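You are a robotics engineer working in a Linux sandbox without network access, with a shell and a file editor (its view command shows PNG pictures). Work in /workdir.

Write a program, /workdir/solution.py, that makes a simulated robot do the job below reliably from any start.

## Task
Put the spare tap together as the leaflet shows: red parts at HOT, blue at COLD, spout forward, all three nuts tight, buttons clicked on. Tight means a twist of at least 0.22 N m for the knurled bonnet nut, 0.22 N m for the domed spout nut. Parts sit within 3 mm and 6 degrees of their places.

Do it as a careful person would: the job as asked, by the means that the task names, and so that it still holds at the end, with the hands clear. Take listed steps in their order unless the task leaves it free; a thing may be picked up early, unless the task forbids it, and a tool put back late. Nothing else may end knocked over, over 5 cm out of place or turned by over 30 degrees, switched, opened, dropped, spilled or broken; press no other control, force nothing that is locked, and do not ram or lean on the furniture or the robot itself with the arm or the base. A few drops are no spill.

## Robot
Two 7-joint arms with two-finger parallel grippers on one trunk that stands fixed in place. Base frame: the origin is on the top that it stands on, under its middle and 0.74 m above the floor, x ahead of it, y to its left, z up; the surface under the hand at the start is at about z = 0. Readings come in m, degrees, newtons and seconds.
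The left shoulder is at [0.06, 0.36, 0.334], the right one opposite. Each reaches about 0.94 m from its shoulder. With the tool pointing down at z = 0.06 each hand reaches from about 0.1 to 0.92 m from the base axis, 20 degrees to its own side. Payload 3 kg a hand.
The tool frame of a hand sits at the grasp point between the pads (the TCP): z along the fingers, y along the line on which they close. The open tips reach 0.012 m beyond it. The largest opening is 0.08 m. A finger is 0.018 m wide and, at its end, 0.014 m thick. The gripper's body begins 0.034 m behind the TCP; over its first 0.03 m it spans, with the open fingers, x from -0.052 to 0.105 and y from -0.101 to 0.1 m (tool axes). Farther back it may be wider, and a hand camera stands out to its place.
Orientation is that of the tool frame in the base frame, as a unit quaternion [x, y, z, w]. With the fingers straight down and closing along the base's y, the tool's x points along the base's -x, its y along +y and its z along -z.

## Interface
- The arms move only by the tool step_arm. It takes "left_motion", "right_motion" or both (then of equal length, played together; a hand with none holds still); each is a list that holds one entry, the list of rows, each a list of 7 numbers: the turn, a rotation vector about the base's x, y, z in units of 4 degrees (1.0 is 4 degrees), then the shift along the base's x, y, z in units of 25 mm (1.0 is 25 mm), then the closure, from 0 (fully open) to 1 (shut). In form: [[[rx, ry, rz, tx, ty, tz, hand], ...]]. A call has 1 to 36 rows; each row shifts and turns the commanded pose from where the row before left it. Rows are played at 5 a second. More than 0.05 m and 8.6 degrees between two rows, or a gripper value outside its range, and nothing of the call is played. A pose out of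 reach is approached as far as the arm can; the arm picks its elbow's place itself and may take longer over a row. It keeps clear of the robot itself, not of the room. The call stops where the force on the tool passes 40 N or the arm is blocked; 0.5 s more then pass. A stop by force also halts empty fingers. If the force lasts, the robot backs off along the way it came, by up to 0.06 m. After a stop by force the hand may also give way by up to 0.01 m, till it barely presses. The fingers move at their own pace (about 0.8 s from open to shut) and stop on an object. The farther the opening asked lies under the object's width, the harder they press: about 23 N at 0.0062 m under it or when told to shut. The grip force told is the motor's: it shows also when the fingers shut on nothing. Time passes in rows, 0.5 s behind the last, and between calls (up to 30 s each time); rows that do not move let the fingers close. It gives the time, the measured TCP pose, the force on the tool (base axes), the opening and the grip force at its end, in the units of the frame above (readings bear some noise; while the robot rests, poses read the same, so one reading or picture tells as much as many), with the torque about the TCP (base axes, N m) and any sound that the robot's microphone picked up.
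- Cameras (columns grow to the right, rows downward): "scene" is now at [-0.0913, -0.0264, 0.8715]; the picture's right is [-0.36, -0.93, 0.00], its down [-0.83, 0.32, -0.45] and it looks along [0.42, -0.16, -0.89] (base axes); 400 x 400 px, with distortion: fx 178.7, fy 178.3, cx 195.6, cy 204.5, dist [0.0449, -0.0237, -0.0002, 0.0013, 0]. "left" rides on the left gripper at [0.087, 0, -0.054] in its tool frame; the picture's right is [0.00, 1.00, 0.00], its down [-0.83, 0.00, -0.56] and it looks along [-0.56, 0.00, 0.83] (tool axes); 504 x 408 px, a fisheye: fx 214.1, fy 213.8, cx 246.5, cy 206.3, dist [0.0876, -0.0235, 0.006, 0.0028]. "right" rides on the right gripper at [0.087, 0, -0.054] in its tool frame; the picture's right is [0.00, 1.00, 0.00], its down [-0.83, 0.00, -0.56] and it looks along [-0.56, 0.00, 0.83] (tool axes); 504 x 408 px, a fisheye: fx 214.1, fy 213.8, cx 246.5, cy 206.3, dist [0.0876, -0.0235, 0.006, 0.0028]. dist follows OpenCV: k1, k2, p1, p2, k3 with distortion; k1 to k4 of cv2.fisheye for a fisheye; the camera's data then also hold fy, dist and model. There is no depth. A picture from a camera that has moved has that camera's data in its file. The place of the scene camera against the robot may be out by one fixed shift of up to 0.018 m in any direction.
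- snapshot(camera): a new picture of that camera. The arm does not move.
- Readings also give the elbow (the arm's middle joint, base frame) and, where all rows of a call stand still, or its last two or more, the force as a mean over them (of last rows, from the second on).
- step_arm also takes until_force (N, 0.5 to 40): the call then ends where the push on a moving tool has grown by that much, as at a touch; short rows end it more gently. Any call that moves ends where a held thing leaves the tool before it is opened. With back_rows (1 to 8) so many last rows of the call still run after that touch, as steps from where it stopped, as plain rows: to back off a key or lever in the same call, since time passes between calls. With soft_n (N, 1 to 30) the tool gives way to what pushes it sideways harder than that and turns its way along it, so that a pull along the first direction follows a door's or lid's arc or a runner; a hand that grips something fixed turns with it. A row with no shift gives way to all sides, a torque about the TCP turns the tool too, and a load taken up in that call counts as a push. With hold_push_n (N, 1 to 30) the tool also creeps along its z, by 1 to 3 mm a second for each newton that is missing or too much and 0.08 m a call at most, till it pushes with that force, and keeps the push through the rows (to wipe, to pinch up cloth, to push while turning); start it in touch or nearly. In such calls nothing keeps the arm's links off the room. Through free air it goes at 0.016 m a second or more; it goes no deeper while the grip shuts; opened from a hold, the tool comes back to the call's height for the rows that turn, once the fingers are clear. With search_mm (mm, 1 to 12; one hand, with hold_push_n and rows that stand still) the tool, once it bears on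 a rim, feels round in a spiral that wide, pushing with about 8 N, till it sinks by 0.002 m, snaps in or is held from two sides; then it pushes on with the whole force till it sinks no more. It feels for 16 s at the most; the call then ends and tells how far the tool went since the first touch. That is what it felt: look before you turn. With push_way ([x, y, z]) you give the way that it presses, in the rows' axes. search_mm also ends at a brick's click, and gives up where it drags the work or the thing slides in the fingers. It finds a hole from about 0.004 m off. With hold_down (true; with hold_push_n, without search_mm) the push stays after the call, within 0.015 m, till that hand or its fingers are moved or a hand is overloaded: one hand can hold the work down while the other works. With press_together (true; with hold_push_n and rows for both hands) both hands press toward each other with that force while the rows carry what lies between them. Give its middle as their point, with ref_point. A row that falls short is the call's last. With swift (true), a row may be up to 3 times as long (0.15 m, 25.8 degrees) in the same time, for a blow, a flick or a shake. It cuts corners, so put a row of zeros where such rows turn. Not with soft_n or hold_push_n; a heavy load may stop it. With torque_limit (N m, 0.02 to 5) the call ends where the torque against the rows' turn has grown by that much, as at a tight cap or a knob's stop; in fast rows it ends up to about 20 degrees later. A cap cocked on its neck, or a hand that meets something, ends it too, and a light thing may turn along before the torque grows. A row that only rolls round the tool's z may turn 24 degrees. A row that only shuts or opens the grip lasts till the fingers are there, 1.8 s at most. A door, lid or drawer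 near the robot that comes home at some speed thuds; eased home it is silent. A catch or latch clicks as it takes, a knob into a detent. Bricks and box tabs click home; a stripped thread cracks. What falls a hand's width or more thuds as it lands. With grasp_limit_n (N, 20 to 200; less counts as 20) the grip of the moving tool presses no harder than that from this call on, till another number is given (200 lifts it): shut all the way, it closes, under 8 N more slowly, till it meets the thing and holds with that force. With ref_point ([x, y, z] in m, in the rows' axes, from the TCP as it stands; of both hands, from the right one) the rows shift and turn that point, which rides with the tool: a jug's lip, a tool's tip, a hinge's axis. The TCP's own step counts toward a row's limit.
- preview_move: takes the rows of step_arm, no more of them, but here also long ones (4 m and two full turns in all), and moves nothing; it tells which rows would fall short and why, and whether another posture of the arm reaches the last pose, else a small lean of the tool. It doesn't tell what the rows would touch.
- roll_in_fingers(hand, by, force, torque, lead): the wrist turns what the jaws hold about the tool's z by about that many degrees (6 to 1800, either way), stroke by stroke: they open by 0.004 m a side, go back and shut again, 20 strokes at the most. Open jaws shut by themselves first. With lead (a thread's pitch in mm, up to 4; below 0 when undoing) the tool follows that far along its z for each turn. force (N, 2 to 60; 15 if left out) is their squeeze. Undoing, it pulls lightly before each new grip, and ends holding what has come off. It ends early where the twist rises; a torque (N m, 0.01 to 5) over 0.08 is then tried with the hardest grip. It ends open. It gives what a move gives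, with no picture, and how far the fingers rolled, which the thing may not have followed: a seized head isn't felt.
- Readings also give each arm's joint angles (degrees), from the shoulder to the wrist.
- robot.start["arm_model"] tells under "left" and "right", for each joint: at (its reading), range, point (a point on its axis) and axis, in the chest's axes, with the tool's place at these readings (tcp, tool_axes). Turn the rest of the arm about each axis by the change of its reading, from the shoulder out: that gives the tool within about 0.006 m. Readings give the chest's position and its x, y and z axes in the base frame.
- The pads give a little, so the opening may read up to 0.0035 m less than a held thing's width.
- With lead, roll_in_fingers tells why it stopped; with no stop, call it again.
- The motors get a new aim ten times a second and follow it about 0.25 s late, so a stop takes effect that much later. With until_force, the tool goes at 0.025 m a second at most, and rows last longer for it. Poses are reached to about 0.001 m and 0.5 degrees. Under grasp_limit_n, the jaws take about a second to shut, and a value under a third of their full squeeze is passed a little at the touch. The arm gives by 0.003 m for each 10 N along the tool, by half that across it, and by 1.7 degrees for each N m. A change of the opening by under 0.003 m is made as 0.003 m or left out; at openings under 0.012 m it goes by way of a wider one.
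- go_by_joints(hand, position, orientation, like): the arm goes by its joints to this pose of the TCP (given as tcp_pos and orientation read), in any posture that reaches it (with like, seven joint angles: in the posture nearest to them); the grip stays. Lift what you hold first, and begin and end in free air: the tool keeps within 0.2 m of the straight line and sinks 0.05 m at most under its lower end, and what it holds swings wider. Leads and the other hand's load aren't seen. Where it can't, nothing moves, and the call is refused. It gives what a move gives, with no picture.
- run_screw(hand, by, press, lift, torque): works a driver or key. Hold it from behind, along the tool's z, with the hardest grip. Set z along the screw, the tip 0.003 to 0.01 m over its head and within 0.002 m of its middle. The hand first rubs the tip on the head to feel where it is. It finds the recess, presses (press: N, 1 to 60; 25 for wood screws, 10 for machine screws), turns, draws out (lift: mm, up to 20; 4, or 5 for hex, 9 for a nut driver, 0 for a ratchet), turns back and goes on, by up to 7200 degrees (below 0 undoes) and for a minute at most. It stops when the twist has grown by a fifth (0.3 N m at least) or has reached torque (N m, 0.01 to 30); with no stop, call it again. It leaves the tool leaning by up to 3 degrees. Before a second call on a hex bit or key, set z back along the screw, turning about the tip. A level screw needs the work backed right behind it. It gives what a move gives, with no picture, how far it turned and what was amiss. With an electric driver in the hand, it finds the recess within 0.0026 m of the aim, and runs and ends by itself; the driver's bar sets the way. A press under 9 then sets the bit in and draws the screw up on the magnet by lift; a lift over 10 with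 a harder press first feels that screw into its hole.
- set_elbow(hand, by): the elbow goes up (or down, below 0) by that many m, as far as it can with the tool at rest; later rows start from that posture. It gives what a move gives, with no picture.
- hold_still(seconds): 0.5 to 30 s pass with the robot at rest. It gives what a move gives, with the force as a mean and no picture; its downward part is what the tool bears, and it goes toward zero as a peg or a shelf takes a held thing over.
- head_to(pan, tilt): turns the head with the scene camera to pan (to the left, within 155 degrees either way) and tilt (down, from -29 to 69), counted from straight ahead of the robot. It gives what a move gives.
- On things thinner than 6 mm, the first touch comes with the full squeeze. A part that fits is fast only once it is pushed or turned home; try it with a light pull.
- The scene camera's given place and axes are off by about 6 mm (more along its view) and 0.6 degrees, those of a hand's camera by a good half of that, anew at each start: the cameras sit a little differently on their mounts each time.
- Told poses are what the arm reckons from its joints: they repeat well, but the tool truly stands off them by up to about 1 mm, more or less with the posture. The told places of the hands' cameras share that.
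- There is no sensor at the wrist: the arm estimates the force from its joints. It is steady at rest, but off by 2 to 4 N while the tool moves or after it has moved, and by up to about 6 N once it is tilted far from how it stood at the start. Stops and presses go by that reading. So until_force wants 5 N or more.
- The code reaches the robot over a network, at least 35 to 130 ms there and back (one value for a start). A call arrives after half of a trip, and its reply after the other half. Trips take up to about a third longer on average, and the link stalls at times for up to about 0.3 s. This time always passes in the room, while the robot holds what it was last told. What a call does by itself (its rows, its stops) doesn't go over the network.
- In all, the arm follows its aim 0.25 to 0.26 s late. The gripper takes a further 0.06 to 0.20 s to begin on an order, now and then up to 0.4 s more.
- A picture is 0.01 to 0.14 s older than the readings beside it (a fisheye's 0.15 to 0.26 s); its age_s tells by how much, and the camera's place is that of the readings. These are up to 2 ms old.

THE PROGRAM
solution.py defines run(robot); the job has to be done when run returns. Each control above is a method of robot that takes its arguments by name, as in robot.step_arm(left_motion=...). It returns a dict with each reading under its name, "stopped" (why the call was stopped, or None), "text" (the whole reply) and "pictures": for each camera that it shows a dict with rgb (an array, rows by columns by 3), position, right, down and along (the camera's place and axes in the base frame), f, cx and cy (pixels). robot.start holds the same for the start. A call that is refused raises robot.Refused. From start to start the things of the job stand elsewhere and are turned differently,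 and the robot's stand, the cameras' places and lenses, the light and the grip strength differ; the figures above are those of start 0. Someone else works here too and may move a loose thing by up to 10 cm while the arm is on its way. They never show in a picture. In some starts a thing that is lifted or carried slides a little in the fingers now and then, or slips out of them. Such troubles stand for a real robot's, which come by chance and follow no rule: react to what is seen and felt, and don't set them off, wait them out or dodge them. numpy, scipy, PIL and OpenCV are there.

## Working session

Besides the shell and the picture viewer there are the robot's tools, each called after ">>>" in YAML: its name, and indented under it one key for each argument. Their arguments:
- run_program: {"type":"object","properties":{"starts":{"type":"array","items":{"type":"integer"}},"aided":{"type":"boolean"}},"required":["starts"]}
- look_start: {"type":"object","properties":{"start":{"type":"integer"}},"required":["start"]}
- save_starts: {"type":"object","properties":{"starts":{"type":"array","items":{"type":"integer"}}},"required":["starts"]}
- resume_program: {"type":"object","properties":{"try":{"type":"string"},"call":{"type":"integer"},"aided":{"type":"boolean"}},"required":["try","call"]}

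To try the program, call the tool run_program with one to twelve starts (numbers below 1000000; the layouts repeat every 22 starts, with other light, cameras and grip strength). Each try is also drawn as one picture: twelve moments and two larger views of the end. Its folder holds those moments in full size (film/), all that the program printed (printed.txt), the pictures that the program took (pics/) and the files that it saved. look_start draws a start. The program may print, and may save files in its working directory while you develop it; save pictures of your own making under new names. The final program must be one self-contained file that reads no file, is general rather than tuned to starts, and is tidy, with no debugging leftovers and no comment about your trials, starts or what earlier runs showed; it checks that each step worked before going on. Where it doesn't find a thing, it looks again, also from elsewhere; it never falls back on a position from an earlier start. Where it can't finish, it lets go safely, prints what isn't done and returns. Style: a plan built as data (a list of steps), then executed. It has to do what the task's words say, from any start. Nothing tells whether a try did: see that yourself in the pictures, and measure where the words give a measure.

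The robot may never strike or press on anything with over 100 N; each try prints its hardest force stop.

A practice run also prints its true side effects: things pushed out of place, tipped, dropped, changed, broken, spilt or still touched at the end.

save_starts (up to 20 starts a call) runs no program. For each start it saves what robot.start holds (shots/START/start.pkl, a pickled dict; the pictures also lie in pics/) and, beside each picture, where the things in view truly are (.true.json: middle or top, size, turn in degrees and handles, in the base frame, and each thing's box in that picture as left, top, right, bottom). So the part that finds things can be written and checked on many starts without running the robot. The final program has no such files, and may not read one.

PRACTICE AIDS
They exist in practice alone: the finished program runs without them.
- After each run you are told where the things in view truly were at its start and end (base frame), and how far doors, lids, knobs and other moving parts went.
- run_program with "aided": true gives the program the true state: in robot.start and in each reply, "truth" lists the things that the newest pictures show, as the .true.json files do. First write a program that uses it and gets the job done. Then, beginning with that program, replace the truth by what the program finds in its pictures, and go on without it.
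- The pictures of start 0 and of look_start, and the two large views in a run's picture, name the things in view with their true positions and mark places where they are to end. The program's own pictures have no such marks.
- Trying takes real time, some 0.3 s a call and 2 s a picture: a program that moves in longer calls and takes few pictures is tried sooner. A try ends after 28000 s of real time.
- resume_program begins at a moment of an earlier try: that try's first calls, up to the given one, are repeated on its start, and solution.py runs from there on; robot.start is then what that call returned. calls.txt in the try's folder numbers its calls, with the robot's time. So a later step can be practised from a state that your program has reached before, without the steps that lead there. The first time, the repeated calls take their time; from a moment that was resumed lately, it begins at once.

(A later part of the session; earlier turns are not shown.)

```bash
cd /workdir; cat src/b_view.py src/b_wfit.py
```

```text
# ---------------------------------------------------------------- pictures

CAMERA_MOUNT = Pose(vec(0.087, 0, -0.0534), np.array([[0, -0.8268, -0.5625], [1, 0, 0], [0, -0.5625, 0.8268]]))
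FIELD_OF_VIEW = 1.10    # radians from the optical axis


def hand_boxes(opening):
    """The hand as boxes in the tool frame: (low corner, high corner)."""
    gap = opening / 2 / MM
    boxes = [((-23, -103, -70), (23, 103, -34)), ((-32, -103, -108), (32, 103, -60)),
             ((-54, -18, -80), (-28, 18, -42)), ((72, -15, -83), (108, 15, -46)),
             ((28, -6, -100), (75, 6, -66)), ((-47, -47, -215), (47, 47, -108)),
             ((-25, -92, -152), (25, 92, -108))]
    for near, far, low, high, half in ((0, 15, -8, 12, 9.5), (4, 21, -18, -6, 10), (10, 27, -34, -16, 11)):
        boxes.append(((-half, gap + near, low), (half, gap + far, high)))
        boxes.append(((-half, -gap - far, low), (half, -gap - near, high)))
    return np.array(boxes, float) * MM


def box_points(low, high, spacing):
    axes = [np.linspace(a, b, int(np.ceil((b - a) / spacing)) + 1) for a, b in zip(low, high)]
    grid = np.stack(np.meshgrid(*axes, indexing="ij"), -1)
    skin = np.ones(grid.shape[:3], bool)
    skin[1:-1, 1:-1, 1:-1] = False
    return grid[skin]


def disc(radius):
    return cv2.getStructuringElement(cv2.MORPH_ELLIPSE, (2 * radius + 1,) * 2)


def look_up(image, pixels):
    """Bilinear samples of an image at pixel positions of any shape."""
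    flat = np.asarray(pixels, np.float32).reshape(-1, 2)
    count = len(flat)
    flat = np.pad(flat, ((0, -count % 256 + 256), (0, 0))).reshape(-1, 256, 2)
    out = cv2.remap(image, flat, None, cv2.INTER_LINEAR)
    return out.reshape((-1,) + image.shape[2:])[:count].reshape(np.shape(pixels)[:-1] + image.shape[2:])


def edge_grain(rgb, scale):
    """Edges of either polarity as cosine and sine of twice their normal's angle from the rows' direction."""
    tone = np.log(rgb + 20)
    dx, dy = (cv2.Sobel(tone, cv2.CV_32F, *order, scale=0.125 * scale) for order in ((0, 1), (1, 0)))
    strength = (dx * dx + dy * dy).sum(-1) + 0.04 ** 2
    return (dx * dx - dy * dy).sum(-1) / strength, 2 * (dx * dy).sum(-1) / strength


class View:
    """A hand camera's picture with its fisheye lens and its place."""

    def __init__(self, picture, tool_place, opening, correction, gain):
        axes = np.array([picture[k] for k in ("right", "down", "along")], float).T
        self.tool = Pose(tool_place, axes @ CAMERA_MOUNT.R.T)
        self.told = self.tool @ CAMERA_MOUNT
        self.focus = vec(picture["f"], picture["fy"])
        self.middle = vec(picture["cx"], picture["cy"])
        self.lens = np.append(np.array(picture["dist"], float)[::-1], 1.0)
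        self.raw = cv2.GaussianBlur(np.asarray(picture["rgb"], np.float32), (0, 0), 0.6)
        self.balance(gain)
        self.correct(correction)
        self._find_free_pixels(opening)

    def balance(self, gain):
        self.rgb = self.raw * np.asarray(gain, np.float32)

    def correct(self, correction):
        """Apply the camera's offset from its told place, given in its own frame."""
        self.pose = self.told @ Pose(np.zeros(3)).nudged(correction)

    def _pixels(self, q):
        radial = np.hypot(q[..., 0], q[..., 1]) + 1e-12
        theta = np.minimum(np.arctan2(radial, q[..., 2]), 1.5)
        scale = theta * np.polyval(self.lens, theta ** 2) / radial
        return self.middle + self.focus * q[..., :2] * scale[..., None]

    def project(self, points):
        return self._pixels(self.pose.local(points))

    def _find_free_pixels(self, opening):
        """Free is 1 where the picture shows the room, 0 on the hand and outside the lens."""
        free = np.zeros(self.rgb.shape[:2], np.uint8)
        radius = self.focus[0] * FIELD_OF_VIEW * np.polyval(self.lens, FIELD_OF_VIEW ** 2)
        cv2.circle(free, tuple(int(v) for v in self.middle), int(radius), 1, -1)
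        free[:2] = free[-2:] = free[:, :2] = free[:, -2:] = 0
        self.free = free.astype(np.float32)
        boxes = hand_boxes(opening)
        self.blank(self.tool @ np.concatenate([box_points(*box, 3 * MM) for box in (*boxes[:2], *boxes[-6:])]))

    def blank(self, points):
        """Ignore what lies behind these points."""
        cover = np.zeros(self.free.shape, np.uint8)
        u, v = np.rint(self.project(points)).astype(int).T
        inside = (u >= 0) & (u < cover.shape[1]) & (v >= 0) & (v < cover.shape[0])
        cover[v[inside], u[inside]] = 1
        self.free[cv2.erode(cv2.dilate(cover, disc(8)), disc(5)) > 0] = 0

    def colours(self, points):
        """The colours at these points, and whether the picture shows them."""
        pixels = self.project(points)
        return look_up(self.rgb, pixels), look_up(self.free, pixels) > 0.99


def nearest_views(views, point, count):
    """The views that show this point, the closest first."""
    showing = [view for view in views if view.colours(np.array([point]))[1][0]]
    return sorted(showing, key=lambda view: length(view.pose.p - point))[:count]


class Grid:
    """Cells over a rectangle of the table; rows run along x, columns along y."""

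    def __init__(self, low, high, cell):
        self.low, self.cell = np.array(low[:2], float), cell
        self.xy = np.stack(np.meshgrid(np.arange(low[0], high[0], cell), np.arange(low[1], high[1], cell),
                                       indexing="ij"), -1)
        self.shape = self.xy.shape[:2]

    @classmethod
    def around(cls, centre, reach, cell):
        return cls(np.array(centre[:2]) - reach, np.array(centre[:2]) + reach, cell)

    def at_height(self, z):
        return np.dstack([self.xy, np.full(self.shape, z)])

    def cells(self, points):
        """Indices of the cells under these points; the nearest cell for a point outside."""
        index = np.rint((points[..., :2] - self.low) / self.cell).astype(int)
        return index[..., 0].clip(0, self.shape[0] - 1), index[..., 1].clip(0, self.shape[1] - 1)

    def read(self, image, points):
        return look_up(np.asarray(image, np.float32), ((points[..., :2] - self.low) / self.cell)[..., ::-1])

    def peaks(self, score, apart, least):
        """Local maxima as (score, xy), the best first."""
        top = (score == ndimage.maximum_filter(score, int(apart / self.cell) * 2 + 1)) & (score > least)
        return sorted(((float(score[i, j]), self.xy[i, j]) for i, j in np.argwhere(top)), key=lambda t: -t[0])


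def ramp(value, zero, one):
    return np.clip((value - zero) / (one - zero), 0, 1)


def brass(rgb):
    r, g, b = np.moveaxis(rgb, -1, 0) + 10
    return ramp(g / b, 1.25, 2.1) * ramp(g / r, 0.55, 0.68) * ramp(g / r, 1.1, 0.95)


def red(rgb):
    r, g, b = np.moveaxis(rgb, -1, 0) + 6
    return ramp(r / np.maximum(g, b), 1.3, 2.1) * ramp(b / g, 0.55, 0.75)


def blue(rgb):
    r, g, b = np.moveaxis(rgb, -1, 0) + 6
    return ramp(b / r, 1.35, 2.0) * ramp(b / g, 1.15, 1.5)


def yellowness(rgb):
    return (rgb[..., 0] + rgb[..., 1]) / 2 - rgb[..., 2]


def whiteness(rgb):
    return np.log(np.minimum(np.minimum(rgb[..., 0], rgb[..., 1]), rgb[..., 2]) + 20)


def darkness(rgb):
    return -np.log(np.maximum(np.maximum(rgb[..., 0], rgb[..., 1]), rgb[..., 2]) + 20)


class Layer:
    """One view laid flat on a level plane, with evidence for circles and colours in it."""

    def __init__(self, view, grid, z):
        points = grid.at_height(z)
        self.cell = grid.cell
        self.rgb, shown = view.colours(points)
        self.shown = shown.astype(np.float32)
        sight = view.pose.p - points
        distance = np.linalg.norm(sight, axis=-1)
        self.weight = (np.maximum(sight[..., 2], 0) / distance) ** 3 / distance ** 2
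        self.edge = edge_grain(self.rgb, MM / grid.cell)

    def _band(self, inner, outer):
        steps = np.arange(-int(outer / self.cell) - 1, int(outer / self.cell) + 2) * self.cell
        x, y = np.meshgrid(steps, steps, indexing="ij")
        radius = np.hypot(x, y)
        band = ramp(radius, inner - self.cell / 2, inner + self.cell / 2) * ramp(radius, outer + self.cell / 2, outer - self.cell / 2)
        return (band / band.sum()).astype(np.float32), np.arctan2(y, x)

    def mean(self, image, inner, outer):
        return cv2.filter2D(np.asarray(image, np.float32), -1, self._band(inner, outer)[0])

    def circle(self, radius):
        """How much of a circle of this radius about each cell is drawn by edges."""
        band, angle = self._band(radius - 0.7 * MM, radius + 0.7 * MM)
        return sum(cv2.filter2D(part, -1, (band * wave(2 * angle)).astype(np.float32))
                   for part, wave in zip(self.edge, (np.cos, np.sin)))


# ---------------------------------------------------------------- shapes and their outlines

def spokes(axis, radius, spacing):
    """Unit vectors round an axis, about one spacing apart at this radius."""
    u = unit(np.cross(axis, vec(0.3, 0.5, 0.8)))
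    angles = np.linspace(0, 2 * np.pi, max(8, int(2 * np.pi * radius / spacing)), endpoint=False)
    return np.outer(np.cos(angles), u) + np.outer(np.sin(angles), np.cross(axis, u))


def midpoints(span, spacing):
    count = max(1, round(span / spacing))
    return (np.arange(count) + 0.5) / count


class Shape:
    """A rigid thing made of round pieces, each (one end, other end, radius), with rims of holes."""

    def __init__(self, pieces, holes=()):
        self.pieces = [(vec(*a) * MM, vec(*b) * MM, r * MM) for a, b, r in pieces]
        self.holes = [(vec(*centre) * MM, r * MM) for centre, r in holes]
        self.skin, self.normals, self.owner = self._surface(2.5 * MM)

    @classmethod
    def turned(cls, steps, holes=()):
        """A part turned about z: steps are (low, high, radius) and holes (height, radius), in mm."""
        return cls([((0, 0, low), (0, 0, high), r) for low, high, r in steps], [((0, 0, z), r) for z, r in holes])

    def _surface(self, spacing):
        """Points on the outer surface, with their normals and the piece that each lies on."""
        points, normals, owner = [], [], []
        for index, (a, b, radius) in enumerate(self.pieces):
            axis = unit(b - a)
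            bands = [(a + t * (b - a), radius, None) for t in midpoints(length(b - a), spacing)]
            for end, outward in ((a, -axis), (b, axis)):
                bore = max([r for centre, r in self.holes if length(centre - end) < MM], default=0.0)
                bands += [(end, bore + t * (radius - bore), outward) for t in midpoints(radius - bore, spacing)]
            for centre, r, outward in bands:
                radial = spokes(axis, r, spacing)
                points.append(centre + r * radial)
                normals.append(radial if outward is None else np.tile(outward, (len(radial), 1)))
                owner.append(np.full(len(radial), index))
        points, normals, owner = map(np.concatenate, (points, normals, owner))
        outer = self.distance(points + 0.5 * MM * normals) > 0
        return points[outer], normals[outer], owner[outer]

    def distance(self, points):
        """Of points from the shape, with its holes filled; below 0 inside."""
        nearest = np.inf
        for a, b, radius in self.pieces:
            axis = unit(b - a)
            along = (points - a) @ axis
            across = np.linalg.norm(points - a - along[..., None] * axis, axis=-1)
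            nearest = np.minimum(nearest, np.maximum(across - radius, np.maximum(-along, along - length(b - a))))
        return nearest

    def hides(self, eye, points, grow=-0.3 * MM, beyond=1.0):
        """Whether the line of sight from the eye to each point passes through the shape."""
        hidden = np.zeros(len(points), bool)
        sight = points - eye
        for a, b, radius in self.pieces:
            axis = unit(b - a)
            along, start = sight @ axis + 1e-12, (eye - a) @ axis
            across, offset = sight - np.outer(along, axis), eye - a - start * axis
            square = (across * across).sum(1) + 1e-12
            middle = -(across @ offset) / square
            spread = middle ** 2 - (offset @ offset - (radius + grow) ** 2) / square
            half = np.sqrt(np.maximum(spread, 0))
            ends = np.sort([(-grow - start) / along, (length(b - a) + grow - start) / along], axis=0)
            hidden |= (spread > 0) & (np.maximum(middle - half, ends[0]) < np.minimum(np.minimum(middle + half, ends[1]), beyond))
        return hidden

    def outline(self, eye, spacing=1.5 * MM, creases=True):
        """Visible edge points as seen from the eye (own frame), with their outward normals."""
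        points, normals, is_hole = [], [], []

        def rim(centre, axis, radius, outward, hole):
            radial = spokes(axis, radius, spacing)
            normal = unit(np.cross(np.cross(axis, radial), centre + radius * radial - eye))
            points.append(centre + radius * radial)
            normals.append(normal * np.sign((normal * (-radial if hole else radial + outward)).sum(1, keepdims=True)))
            is_hole.append(np.full(len(radial), hole))

        for a, b, radius in self.pieces:
            axis = unit(b - a)
            rim(a, axis, radius, -axis, False)
            rim(b, axis, radius, axis, False)
            toward = eye - a - (eye - a) @ axis * axis
            if length(toward) > 1.2 * radius:
                cosine = radius / length(toward)
                steps = np.linspace(0, 1, int(length(b - a) / spacing) + 2)[1:-1, None]
                for side in (1, -1):
                    normal = cosine * unit(toward) + side * np.sqrt(1 - cosine ** 2) * np.cross(axis, unit(toward))
                    points.append(a + steps * (b - a) + radius * normal)
                    normals.append(np.tile(normal, (len(steps), 1)))
                    is_hole.append(np.zeros(len(steps), bool))
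        for centre, radius in self.holes:
            rim(centre, UP, radius, 0, True)
        points, normals, is_hole = map(np.concatenate, (points, normals, is_hole))
        through = is_hole & (len(self.holes) == 2)
        for centre, radius in self.holes:
            crossing = eye + (points - eye) * ((centre[2] - eye[2]) / (points[:, 2:] - eye[2] + 1e-12))
            through &= np.linalg.norm(crossing[:, :2], axis=1) < radius + 0.01 * MM
        keep = through | ~self.hides(eye, points)
        if not creases:
            keep &= is_hole | ~self.hides(eye, points + 0.6 * MM * normals, 0, 9.0)
        return points[keep], normals[keep]


@dataclass
class Edges:
    """Outline points of a shape and where one view shows edges for them."""
    view: View
    points: np.ndarray
    normals: np.ndarray
    found: np.ndarray
    weights: np.ndarray

    def misses(self, pose):
        """Distances in pixels between the outline at this pose and the edges."""
        return ((self.view.project(pose @ self.points) - self.found) * self.normals).sum(1)


def drawn_outline(view, shape, pose, spacing, creases):
    """A shape's visible outline: its points, their pixels and their outward normals in the picture."""
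    eye = pose.local(view.pose.p)
    points, outward = shape.outline(eye, spacing, creases)
    pixels = view.project(pose @ points)
    along = np.cross(outward, unit(points - eye))
    normals = unit(view.project(pose @ (points + 0.2 * MM * along)) - pixels)[:, ::-1] * (1, -1)
    normals *= np.sign(((view.project(pose @ (points + 0.2 * MM * outward)) - pixels) * normals).sum(1))[:, None]
    return points, pixels, normals


def find_edges(view, shape, pose, reach, creases=True, spacing=1.5 * MM, tone=None):
    """The strongest edge within reach (pixels) across each visible outline point."""
    points, pixels, normals = drawn_outline(view, shape, pose, spacing, creases)
    tangents = normals[:, ::-1] * (1, -1)
    offsets = np.arange(-reach - 1, reach + 1.01, 0.5)
    line = pixels[:, None] + offsets[:, None] * normals[:, None]
    shown = look_up(view.free, line).min(1) > 0.99
    profile = sum(look_up(view.rgb, line + side * tangents[:, None]) for side in (-1, 0, 1)) / 3
    if tone is None:
        slope = np.linalg.norm(profile[:, 2:] - profile[:, :-2], axis=-1)
    else:
        slope = np.maximum(tone(profile[:, :-2]) - tone(profile[:, 2:]), 0)
    offsets = offsets[1:-1]
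    peak = (slope * np.exp(-0.5 * (offsets / reach) ** 2))[:, 1:-1].argmax(1) + 1
    before, top, after = (slope[np.arange(len(peak)), peak + k] for k in (-1, 0, 1))
    shift = offsets[peak] + 0.5 * np.clip(0.5 * (after - before) / np.maximum(2 * top - before - after, 1e-3), -1, 1)
    weights = top / (top + 12) * (top >= np.maximum(before, after))
    return Edges(view, *(a[shown] for a in (points, normals, pixels + shift[:, None] * normals, weights)))


def silhouette(views, shape, pose, tone, contrast, shifts=((0, 0, 0),)):
    """The share of a shape's silhouette along which the tone falls off, for each shift of the pose."""
    total, count = 0.0, 8.0
    for view in views:
        points, _, normals = drawn_outline(view, shape, pose, 2 * MM, False)
        pixels = view.project(pose @ points + np.asarray(shifts)[:, None])
        inside, outside = (tone(look_up(view.rgb, pixels + side * normals)) for side in (-1.5, 1.5))
        shown = look_up(view.free, pixels + 1.5 * normals) > 0.99
        total = total + (shown * np.clip((inside - outside) / contrast, -0.3, 1)).sum(1)
        count = count + shown.sum(1)
    return total / count


def robust_fit(misses, weights, spread, tolerance):
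    """Parameters, each expected within its spread of zero, that make the misses small."""
    spread = np.asarray(spread, float)
    x = np.zeros(len(spread))
    base = misses(x)
    slopes = np.stack([(misses(spread * unit_step * 0.01) - base) / 0.01 for unit_step in np.eye(len(spread))], 1)
    for _ in range(8):
        trust = weights / (1 + ((base + slopes @ x) / tolerance) ** 2) / tolerance ** 2
        x = -np.linalg.solve(slopes.T @ (slopes * trust[:, None]) + np.eye(len(x)), slopes.T @ (trust * base))
    return x * spread


def fit_pose(views, shape, pose, spread, reaches=(4, 2.5, 1.5, 1.5), **options):
    """Draw the shape's outline onto the edges of the views; gives the pose and the share that fits."""
    for reach in reaches:
        edges = [find_edges(view, shape, pose, reach, **options) for view in views]
        weights = np.concatenate([e.weights for e in edges])
        if len(weights) < 12:
            return pose, 0.0

        def misses(change):
            return np.concatenate([e.misses(pose.nudged(change)) for e in edges])
        change = robust_fit(misses, weights, spread, reach / 3)
        share = float(np.mean(weights * (np.abs(misses(change)) < 0.8)))
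        pose = pose.nudged(change)
    return pose, share
```

```bash
cd /workdir; cat src/c_tap.py src/c_tz_room.py src/d_parts.py src/e_spout.py
```

```text
# ---------------------------------------------------------------- the tap

TABLE = Grid((-0.04, -0.78), (0.76, 0.38), 2 * MM)
PORTS = {"hot": vec(0, 0.102, 0.0615), "cold": vec(0, -0.102, 0.0615), "post": vec(0, 0, 0.1032)}
PORT_RADIUS = 0.0127
TAP_BRASS = Shape([((0, 102, 50), (0, 102, 61.4), 12.7), ((0, -102, 50), (0, -102, 61.4), 12.7),
                   ((0, 0, 50), (0, 0, 103.1), 12.35)])
FIXED = 1e-7    # the spread of a parameter that a fit is to leave alone


def find_tap(views):
    """The tap's rough frame (x away from the labels, y towards HOT), or None."""
    grid = TABLE
    evidence = {}
    for z in {port[2] for port in PORTS.values()}:
        total, weights = 0, 1.0
        for view in views:
            layer = Layer(view, grid, z)
            metal = brass(layer.rgb)
            weight = layer.weight * (layer.mean(layer.shown, 0, 0.018) > 0.95)
            ring = layer.mean(metal, 0.009, 0.013) - layer.mean(metal, 0.016, 0.020)
            total, weights = total + weight * (ring + layer.circle(PORT_RADIUS)) / 2, weights + weight
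        evidence[z] = total / weights
    headings = [turn("z", yaw) for yaw in np.arange(0, 180, 0.5)]
    posts = grid.peaks(evidence[PORTS["post"][2]], 0.01, 0.1)[:12]
    frames = [Pose(vec(*xy, 0), heading) for _, xy in posts for heading in headings]
    if not frames:
        return None
    scores = np.mean([grid.read(evidence[port[2]], np.array([frame @ port for frame in frames]))
                      for port in PORTS.values()], axis=0)
    if scores.max() < 0.3:
        return None
    best = frames[int(scores.argmax())]
    label = box_points((-0.046, 0.088, 0.03), (-0.036, 0.115, 0.03), 2 * MM)

    def labels_fit(frame):
        return sum((colour(rgb) * shown).sum() for view in views for colour, side in ((red, 1), (blue, -1))
                   for rgb, shown in [view.colours(frame @ (label * (1, side, 1)))])
    return max((best, best @ Pose(np.zeros(3), turn("z", 180))), key=labels_fit)


def calibrate(views, tap, doubt):
    """Fit one camera's offset and the tap's frame to the brass ports; also gives the share that fits."""
    correction = np.zeros(6)
    spread = [0.005] * 3 + [0.01] * 3 + [doubt, doubt, FIXED, FIXED, FIXED, 4 * doubt]
    for reach in (8, 5, 3, 2, 1.5, 1.5):
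        for view in views:
            view.correct(correction)
        edges = [find_edges(view, TAP_BRASS, tap, reach, creases=False, tone=yellowness) for view in views]
        weights = np.concatenate([e.weights for e in edges])

        def misses(change):
            for view in views:
                view.correct(correction + change[:6])
            return np.concatenate([e.misses(tap.nudged(change[6:])) for e in edges])
        change = robust_fit(misses, weights, spread, reach / 4)
        share = float(np.mean(weights * (np.abs(misses(change)) < 0.8)))
        correction, tap = correction + change[:6], tap.nudged(change[6:])
    return correction, tap, share


def white_balance(views, tap):
    """Gains that make the tap's chrome deck a light neutral grey."""
    deck = tap @ np.array([(x, y, 0.05) for x in (-0.015, 0, 0.015) for y in (-0.07, -0.055, 0.055, 0.07)])
    colours = np.concatenate([rgb[shown] for view in views for rgb, shown in [view.colours(deck)]])
    return 185 / np.median(colours[colours[:, 1] >= np.median(colours[:, 1])], axis=0)

# ---------------------------------------------------------------- the things that stand about

SPOUT_REST = ((-113, -36, 0), (113, 36, 14)), ((-102, -16, 14), (-64, 16, 46)), ((64, -16, 14), (102, 16, 46))
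CARTRIDGE_HOLDER = (((-80, -20, 0), (80, 20, 13)),)
LEAFLET_SLOPE, LEAFLET_HEIGHT = 2.0, 0.27


def fused(layers, images):
    weights = [layer.weight * layer.shown for layer in layers]
    return (sum(w * image for w, image in zip(weights, images)) / (sum(weights) + 0.2)).astype(np.float32)


def wood(rgb):
    r, g, b = np.moveaxis(rgb, -1, 0) + 6
    return ramp(r / b, 1.15, 1.5) * ramp(r / g, 1.05, 1.2)


def paper(rgb):
    r, g, b = np.moveaxis(rgb, -1, 0) + 6
    return ramp(b / r, 1.3, 1.17) * ramp(g / r, 0.84, 0.9) * ramp(g / r, 1.17, 1.1)


def find_board(views, grid, boxes, known):
    """The frame of a wooden board, whose first box is its plate, or None."""
    half = vec(*boxes[0][1]) * MM
    layers = [Layer(view, grid, half[2]) for view in views]
    brown = fused(layers, [wood(layer.rgb) for layer in layers]) * ~known
    edge = [fused(layers, [layer.edge[k] for layer in layers]) for k in (0, 1)]
    steps = np.arange(-int(length(half) / grid.cell) - 2, int(length(half) / grid.cell) + 3) * grid.cell
    x, y = np.meshgrid(steps, steps, indexing="ij")

    def mean(image, kernel):
        return cv2.filter2D(image, -1, (kernel / kernel.sum()).astype(np.float32))
    best = 0.15, None
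    for yaw in range(0, 180, 3):
        cos, sin = turn("z", yaw)[:2, 0]
        along, across = x * cos + y * sin, y * cos - x * sin
        facing = edge[0] * (cos * cos - sin * sin) + edge[1] * 2 * sin * cos
        sides = [-mean(facing, (abs(along) < half[0]) * ramp(abs(across - side * half[1]), 0.004, 0.001)) for side in (1, -1)]
        ends = mean(facing, (abs(across) < half[1]) * ramp(abs(abs(along) - half[0]), 0.004, 0.001))
        plate = (abs(along) < half[0]) & (abs(across) < half[1])
        round_it = (abs(along) < half[0] + 0.01) & (abs(across) < half[1] + 0.01) & ~plate
        score = np.cbrt(np.prod(np.clip([*sides, ends], 0, 1), axis=0)) * mean(brown, plate) ** 2 * (1.2 - mean(brown, round_it))
        if score.max() > best[0]:
            best = score.max(), Pose(vec(*grid.xy.reshape(-1, 2)[score.argmax()], 0), turn("z", yaw))
    return best[1]


def leaflet_heights(views, grid, known):
    """Heights of the leaflets: sheets that lean back from a straight white edge on the table."""
    def cells(span):
        return round(span / grid.cell)
    layers = [Layer(view, grid, 0.0) for view in views]
    tone = fused(layers, [whiteness(layer.rgb) - 4 for layer in layers])
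    white = fused(layers, [paper(layer.rgb) for layer in layers])
    rise = np.roll(tone, -cells(0.004), 0) - np.roll(tone, cells(0.004), 0)
    edge = (rise > 0.18) & (np.roll(white, -cells(0.004), 0) > 0.75)
    edge = ndimage.binary_opening(ndimage.maximum_filter(edge, (3, 1)), np.ones((1, cells(0.05))))
    sheet = ndimage.uniform_filter(white, (cells(0.1), cells(0.02)))
    foot = edge & (np.roll(sheet, -cells(0.05), 0) > 0.45) & ~known
    feet, count = ndimage.label(ndimage.binary_dilation(foot, np.ones((3, cells(0.04)))))
    heights = np.zeros(grid.shape)
    for label in range(1, count + 1):
        points = grid.xy[foot & (feet == label)]
        slope, offset = stats.siegelslopes(points[:, 0], points[:, 1])
        points = points[np.abs(points[:, 0] - offset - slope * points[:, 1]) < 0.005]
        slope, offset = np.polyfit(points[:, 1], points[:, 0], 1)
        back, along = unit(vec(1, -slope)), unit(vec(slope, 1))
        beside = np.maximum((points @ along).min() - grid.xy @ along, grid.xy @ along - (points @ along).max())
        behind = (grid.xy - (offset, 0)) @ back + 0.002
        heights = np.maximum(heights, (beside < 0.002) * np.clip(behind * LEAFLET_SLOPE, 0, LEAFLET_HEIGHT))
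    return heights


def clutter(views, grid):
    """From 0 to 1, how much each cell differs from the bare surface round it."""
    layers = [Layer(view, grid, 0.006) for view in views]
    picture = np.dstack([fused(layers, [layer.rgb[..., k] for layer in layers]) for k in range(3)]).clip(0, 255)
    change = np.log(picture + 20) - np.log(cv2.medianBlur(picture.astype(np.uint8), 41) + 20.0)
    return ramp(np.abs(change).mean(-1) + np.ptp(change, axis=-1), 0.3, 0.5)
# ---------------------------------------------------------------- the small parts

@dataclass(frozen=True)
class Look:
    """What stands out of a part in a picture: a face, by its tone and that much contrast, and marks.

    A mark is (tone, height, band of radii, band to compare it with, contrast between the two), in mm.
    """
    face: Shape
    tone: object
    contrast: float
    marks: tuple


@dataclass(frozen=True)
class Grip:
    """The fingertips' height over the part's foot, the width there, the squeeze and the most lean."""
    height: float
    width: float
    squeeze: float = 200.0
    lean: float = 30.0


@dataclass(frozen=True, eq=False)
class Kind:
    name: str
    shape: Shape
    grip: Grip
    look: Look

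    @property
    def height(self):
        return self.shape.skin[:, 2].max()

    @property
    def radius(self):
        return max(radius for _, _, radius in self.shape.pieces)


@dataclass(eq=False)
class Sighting:
    kind: Kind
    pose: Pose
    score: float


def cartridge(name, colour):
    shape = Shape.turned([(0, 14, 8.5), (14, 16.5, 12.1), (16.5, 58.6, 4.4)])
    marks = (colour, 15, (0, 11), (18, 22), 0.6), (colour, 55, (0, 3), (18, 22), 0.5)
    return Kind(name, shape, Grip(0.042, 0.009), Look(shape, colour, 0.4, marks))


def button(name, colour):
    shape = Shape.turned([(0, 9.2, 8.6)])
    return Kind(name, shape, Grip(0.002, 0.018), Look(shape, colour, 0.4, ((colour, 7, (0, 7), (11, 14), 0.6),)))


SEAT = Kind("rubber seat", Shape.turned([(0, 11, 8.7)], [(11, 3.8)]), Grip(0.006, 0.0175, squeeze=20),
            Look(Shape.turned([(0, 11, 8.7)]), darkness, 0.25, ((darkness, 8, (3, 8), (11, 15), 0.45),)))
RED_CARTRIDGE, BLUE_CARTRIDGE = cartridge("red cartridge", red), cartridge("blue cartridge", blue)
BONNET_NUT = Kind("bonnet nut", Shape.turned([(0, 15, 16.8)], [(15, 6.7)]), Grip(0.009, 0.035, lean=0),
                  Look(Shape.turned([(14.5, 15, 16.8)], [(15, 6.7)]), whiteness, 0.3,
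                       ((whiteness, 15, (9, 15), (20, 24), 0.45), (whiteness, 15, (8, 11), (0, 4), 0.7))))
KNOB = Kind("knob", Shape.turned([(0, 5, 20.4), (5, 29.4, 22.4)], [(31.9, 4.4)]), Grip(0.014, 0.046),
            Look(Shape.turned([(4, 30, 21.5)], [(31.9, 4.4)]), whiteness, 0.07,
                 ((whiteness, 28, (7, 17), (28, 33), 0.15), (whiteness, 32, (6, 12), (0, 2.5), 0.4))))
RED_BUTTON, BLUE_BUTTON = button("red button", red), button("blue button", blue)
DIVERTER = Kind("diverter", Shape.turned([(0, 21, 7.3), (21, 33, 3.9)]), Grip(0.025, 0.008),
                Look(Shape.turned([(16, 21, 7.3)]), brass, 0.1,
                     ((brass, 19, (3, 7), (12, 16), 0.2), (whiteness, 33, (0, 3), (6, 9), 0.4))))
RING = Kind("bearing ring", Shape.turned([(0, 7, 18.9)], [(0, 13.4), (7, 13.4)]), Grip(0.001, 0.038),
            Look(Shape.turned([(5, 7, 18.9)], [(5, 13.4), (7, 13.4)]), whiteness, 0.3,
                 ((whiteness, 7, (14.5, 18), (21, 25), 0.45), (whiteness, 7, (14.5, 18), (7, 11), 0.45))))
DOMED_NUT = Kind("domed nut", Shape.turned([(0, 19.5, 19), (19.5, 22.7, 17.2)]), Grip(0.004, 0.038, lean=0),
                 Look(Shape.turned([(22, 22.7, 17.2)]), whiteness, 0.3,
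                      ((whiteness, 22, (0, 6), (22, 26), 0.45), (whiteness, 22, (11, 16), (20, 24), 0.45))))
KINDS = (SEAT, RED_CARTRIDGE, BLUE_CARTRIDGE, BONNET_NUT, KNOB, RED_BUTTON, BLUE_BUTTON, DIVERTER, RING, DOMED_NUT)
ON_A_LEVEL = [0.003, 0.003] + [FIXED] * 4


def mark_maps(views, kinds, grid, foot=0.0):
    """For each kind, how well its marks show over each cell, from 0 to 1."""
    sums = {mark: np.zeros((2,) + grid.shape) for kind in kinds for mark in kind.look.marks}
    for view, height in itertools.product(views, {mark[1] for mark in sums}):
        layer = Layer(view, grid, foot + height * MM)
        weight = layer.weight * (layer.mean(layer.shown, 0, 0.02) > 0.97)
        for mark in (mark for mark in sums if mark[1] == height):
            tone, _, inside, outside, contrast = mark
            image = tone(layer.rgb)
            step = layer.mean(image, *vec(*inside) * MM) - layer.mean(image, *vec(*outside) * MM)
            sums[mark] += weight * np.tanh(step / contrast), weight
    return {kind: np.prod([np.maximum(sums[mark][0], 0) / (sums[mark][1] + 0.5) for mark in kind.look.marks], axis=0) ** (1 / len(kind.look.marks))
            for kind in kinds}


def stands_out(views, kind, pose):
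    return float(silhouette(views, kind.look.face, pose, kind.look.tone, kind.look.contrast)[0])


def overlap(one, other):
    return length((one.pose.p - other.pose.p)[:2]) < 0.8 * (one.kind.radius + other.kind.radius)


def sight_parts(views, grid, known):
    """The small parts that stand on the table, outside the known cells; the best seen first."""
    found = []
    for kind, marks in mark_maps(views, KINDS, grid).items():
        for score, xy in grid.peaks(marks * ~known, 0.012, 0.4)[:8]:
            near = nearest_views(views, vec(*xy, 0), 4)
            if near:
                pose, _ = fit_pose(near, kind.shape, Pose(vec(*xy, 0)), ON_A_LEVEL, (3, 2, 1.5))
                found.append(Sighting(kind, pose, score * stands_out(near, kind, pose)))
    kept = []
    for seen in sorted(found, key=lambda seen: -seen.score):
        if seen.score > 0.3 and not any(overlap(seen, other) for other in kept):
            kept.append(seen)
    return kept


def level_shifts(reach, step=0.6 * MM):
    steps = np.arange(-reach, reach + step / 2, step)
    return np.array([(x, y, 0) for x in steps for y in steps if np.hypot(x, y) <= reach])


def sight_again(views, seen, reach=0.006):
    """A part's exact place, near where it was seen."""
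    kind, look = seen.kind, seen.kind.look
    shifts = level_shifts(reach)
    pose = seen.pose + shifts[silhouette(views, look.face, seen.pose, look.tone, look.contrast, shifts).argmax()]
    pose, _ = fit_pose(views, kind.shape, pose, ON_A_LEVEL, (2, 1.5, 1.5))
    return Sighting(kind, pose, stands_out(views, kind, pose))


# ---------------------------------------------------------------- finding the spout

SPOUT_SHAPE = Shape([((0, 0, 0), (0, 0, 30.5), 18.8), ((16, 0, 15), (156, 0, 60), 8), ((156, 0, 60), (163, 0, 55.3), 8),
                     ((163, 0, 55.3), (166.4, 0, 44.7), 8), ((166.4, 0, 44.7), (168.4, 0, 31), 9.5)],
                    [((0, 0, 0), 13.3), ((0, 0, 30.5), 13.3)])
SPOUT = Kind("spout", SPOUT_SHAPE, Grip(0.0, 0.016), None)
TUBE_ROOT, TUBE_END = SPOUT_SHAPE.pieces[1][:2]
TUBE_WAY = unit(TUBE_END - TUBE_ROOT)


def stripes(views, grid, known, count):
    """Pale stripes as wide as the spout's tube, each as (middle, direction)."""
    best, headings = np.zeros(grid.shape), np.zeros(grid.shape)
    steps = np.arange(-0.056, 0.057, grid.cell)
    x, y = np.meshgrid(steps, steps, indexing="ij")
    for z in (0.015, 0.03, 0.045, 0.06):
        layers = [Layer(view, grid, z) for view in views]
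        tone = fused(layers, [whiteness(layer.rgb) - 4 for layer in layers])
        for heading in np.radians(np.arange(0, 180, 6)):
            along, across = x * np.cos(heading) + y * np.sin(heading), y * np.cos(heading) - x * np.sin(heading)

            def band(start, offset, half):
                kernel = (np.abs(along - start - 0.025) <= 0.025) * ramp(np.abs(across - offset), half + MM, half - MM)
                return cv2.filter2D(tone, -1, (kernel / kernel.sum()).astype(np.float32))
            score = np.min([band(start, 0, 0.005) - np.maximum(band(start, -0.013, 0.003), band(start, 0.013, 0.003))
                            for start in (-0.05, 0.0)], axis=0)
            headings, best = np.where(score > best, heading, headings), np.maximum(score, best)
    for _, xy in grid.peaks(best * ~known, 0.04, 0.05)[:count]:
        heading = headings[grid.cells(xy)]
        yield vec(*xy, 0), vec(np.cos(heading), np.sin(heading), 0)


def tube_in_space(views, middle, way):
    """Two points on the axis of the tube whose stripe was seen here."""
    stations, aside, heights = np.linspace(-0.04, 0.04, 9), np.arange(-0.018, 0.019, 1.5 * MM), np.arange(0.006, 0.08, 3 * MM)
    s, l, z = np.meshgrid(stations, aside, heights, indexing="ij")
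    points = middle + s[..., None] * way + l[..., None] * np.cross(UP, way) + z[..., None] * UP
    score = np.zeros(s.shape)
    for view in views:
        normal = unit(np.cross(way, points - view.pose.p))
        rgb, shown = view.colours(points + np.multiply.outer(vec(-10, 10, -5.5, -2, 2, 5.5) * MM, normal))
        tone = whiteness(rgb)
        score += shown.all(0) * np.clip(tone[2:].mean(0) - tone[:2].mean(0), -0.2, 0.8)
    l0, z0, l1, z1 = np.indices(s.shape[1:] * 2).reshape(4, -1)
    total = sum(score[k, np.rint(l0 + (l1 - l0) * f).astype(int), np.rint(z0 + (z1 - z0) * f).astype(int)]
                for k, f in enumerate(np.linspace(0, 1, len(stations))))
    k = int(total.argmax())
    return points[0, l0[k], z0[k]], points[-1, l1[k], z1[k]]


def gleam(views, pose, shifts=((0, 0, 0),)):
    """How well the spout's skin is pale wherever it mirrors the ceiling, for each shift of the pose."""
    groups = np.minimum(SPOUT_SHAPE.owner, 2)
    total, count = np.zeros((3, len(shifts))), np.full((3, len(shifts)), 1.0)
    for view in views:
        eye = pose.local(view.pose.p)
        sight = unit(eye - SPOUT_SHAPE.skin)
        facing = (sight * SPOUT_SHAPE.normals).sum(1)
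        mirrored = (2 * facing[:, None] * SPOUT_SHAPE.normals - sight) @ pose.R[2]
        bright = np.flatnonzero((facing > 0.3) & (mirrored > 0.1))
        bright = bright[~SPOUT_SHAPE.hides(eye, SPOUT_SHAPE.skin[bright])]
        rgb, shown = view.colours(pose @ SPOUT_SHAPE.skin[bright] + np.asarray(shifts)[:, None])
        weights = (groups[bright] == np.arange(3)[:, None]) * facing[bright]
        total += weights @ (shown * paper(rgb) * ramp(rgb[..., 1], 60, 100)).T
        count += weights @ shown.T
    return (total / count).mean(0)


def fit_spout(views, pose, reaches=(4, 2.5, 1.5, 1.5)):
    """The pose drawn onto the edges, and how well it then fits."""
    pose, share = fit_pose(views, SPOUT_SHAPE, pose, [0.005] * 3 + [0.15] * 3, reaches)
    return Sighting(SPOUT, pose, share * float(gleam(views, pose)[0]))


def find_spout(views, grid, known):
    """A sighting of the spout in any attitude, or None."""
    found = []
    for middle, way in stripes(views, grid, known, 2):
        near = nearest_views(views, middle + 0.03 * UP, 5)
        if len(near) < 2:
            continue
        a, b = tube_in_space(near, middle, way)
        guesses = []
        for axis, roll in itertools.product((unit(b - a), unit(a - b)), range(0, 360, 15)):
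            R = turn(axis, roll) @ Rotation.align_vectors([axis, UP], [TUBE_WAY, UP], [1e4, 1])[0].as_matrix()
            pose = Pose((a + b) / 2 - R @ (TUBE_ROOT + TUBE_END) / 2, R)
            shifts = np.outer(np.arange(-0.04, 0.041, 2 * MM), axis)
            scores = gleam(near, pose, shifts) * (silhouette(near, SPOUT_SHAPE, pose, whiteness, 0.25, shifts) + 0.3)
            guesses.append((scores.max(), pose + shifts[scores.argmax()]))
        guesses.sort(key=lambda guess: -guess[0])
        found += [fit_spout(near, pose) for _, pose in guesses[:5]]
    return max((seen for seen in found if seen.score > 0.2), key=lambda seen: seen.score, default=None)
```

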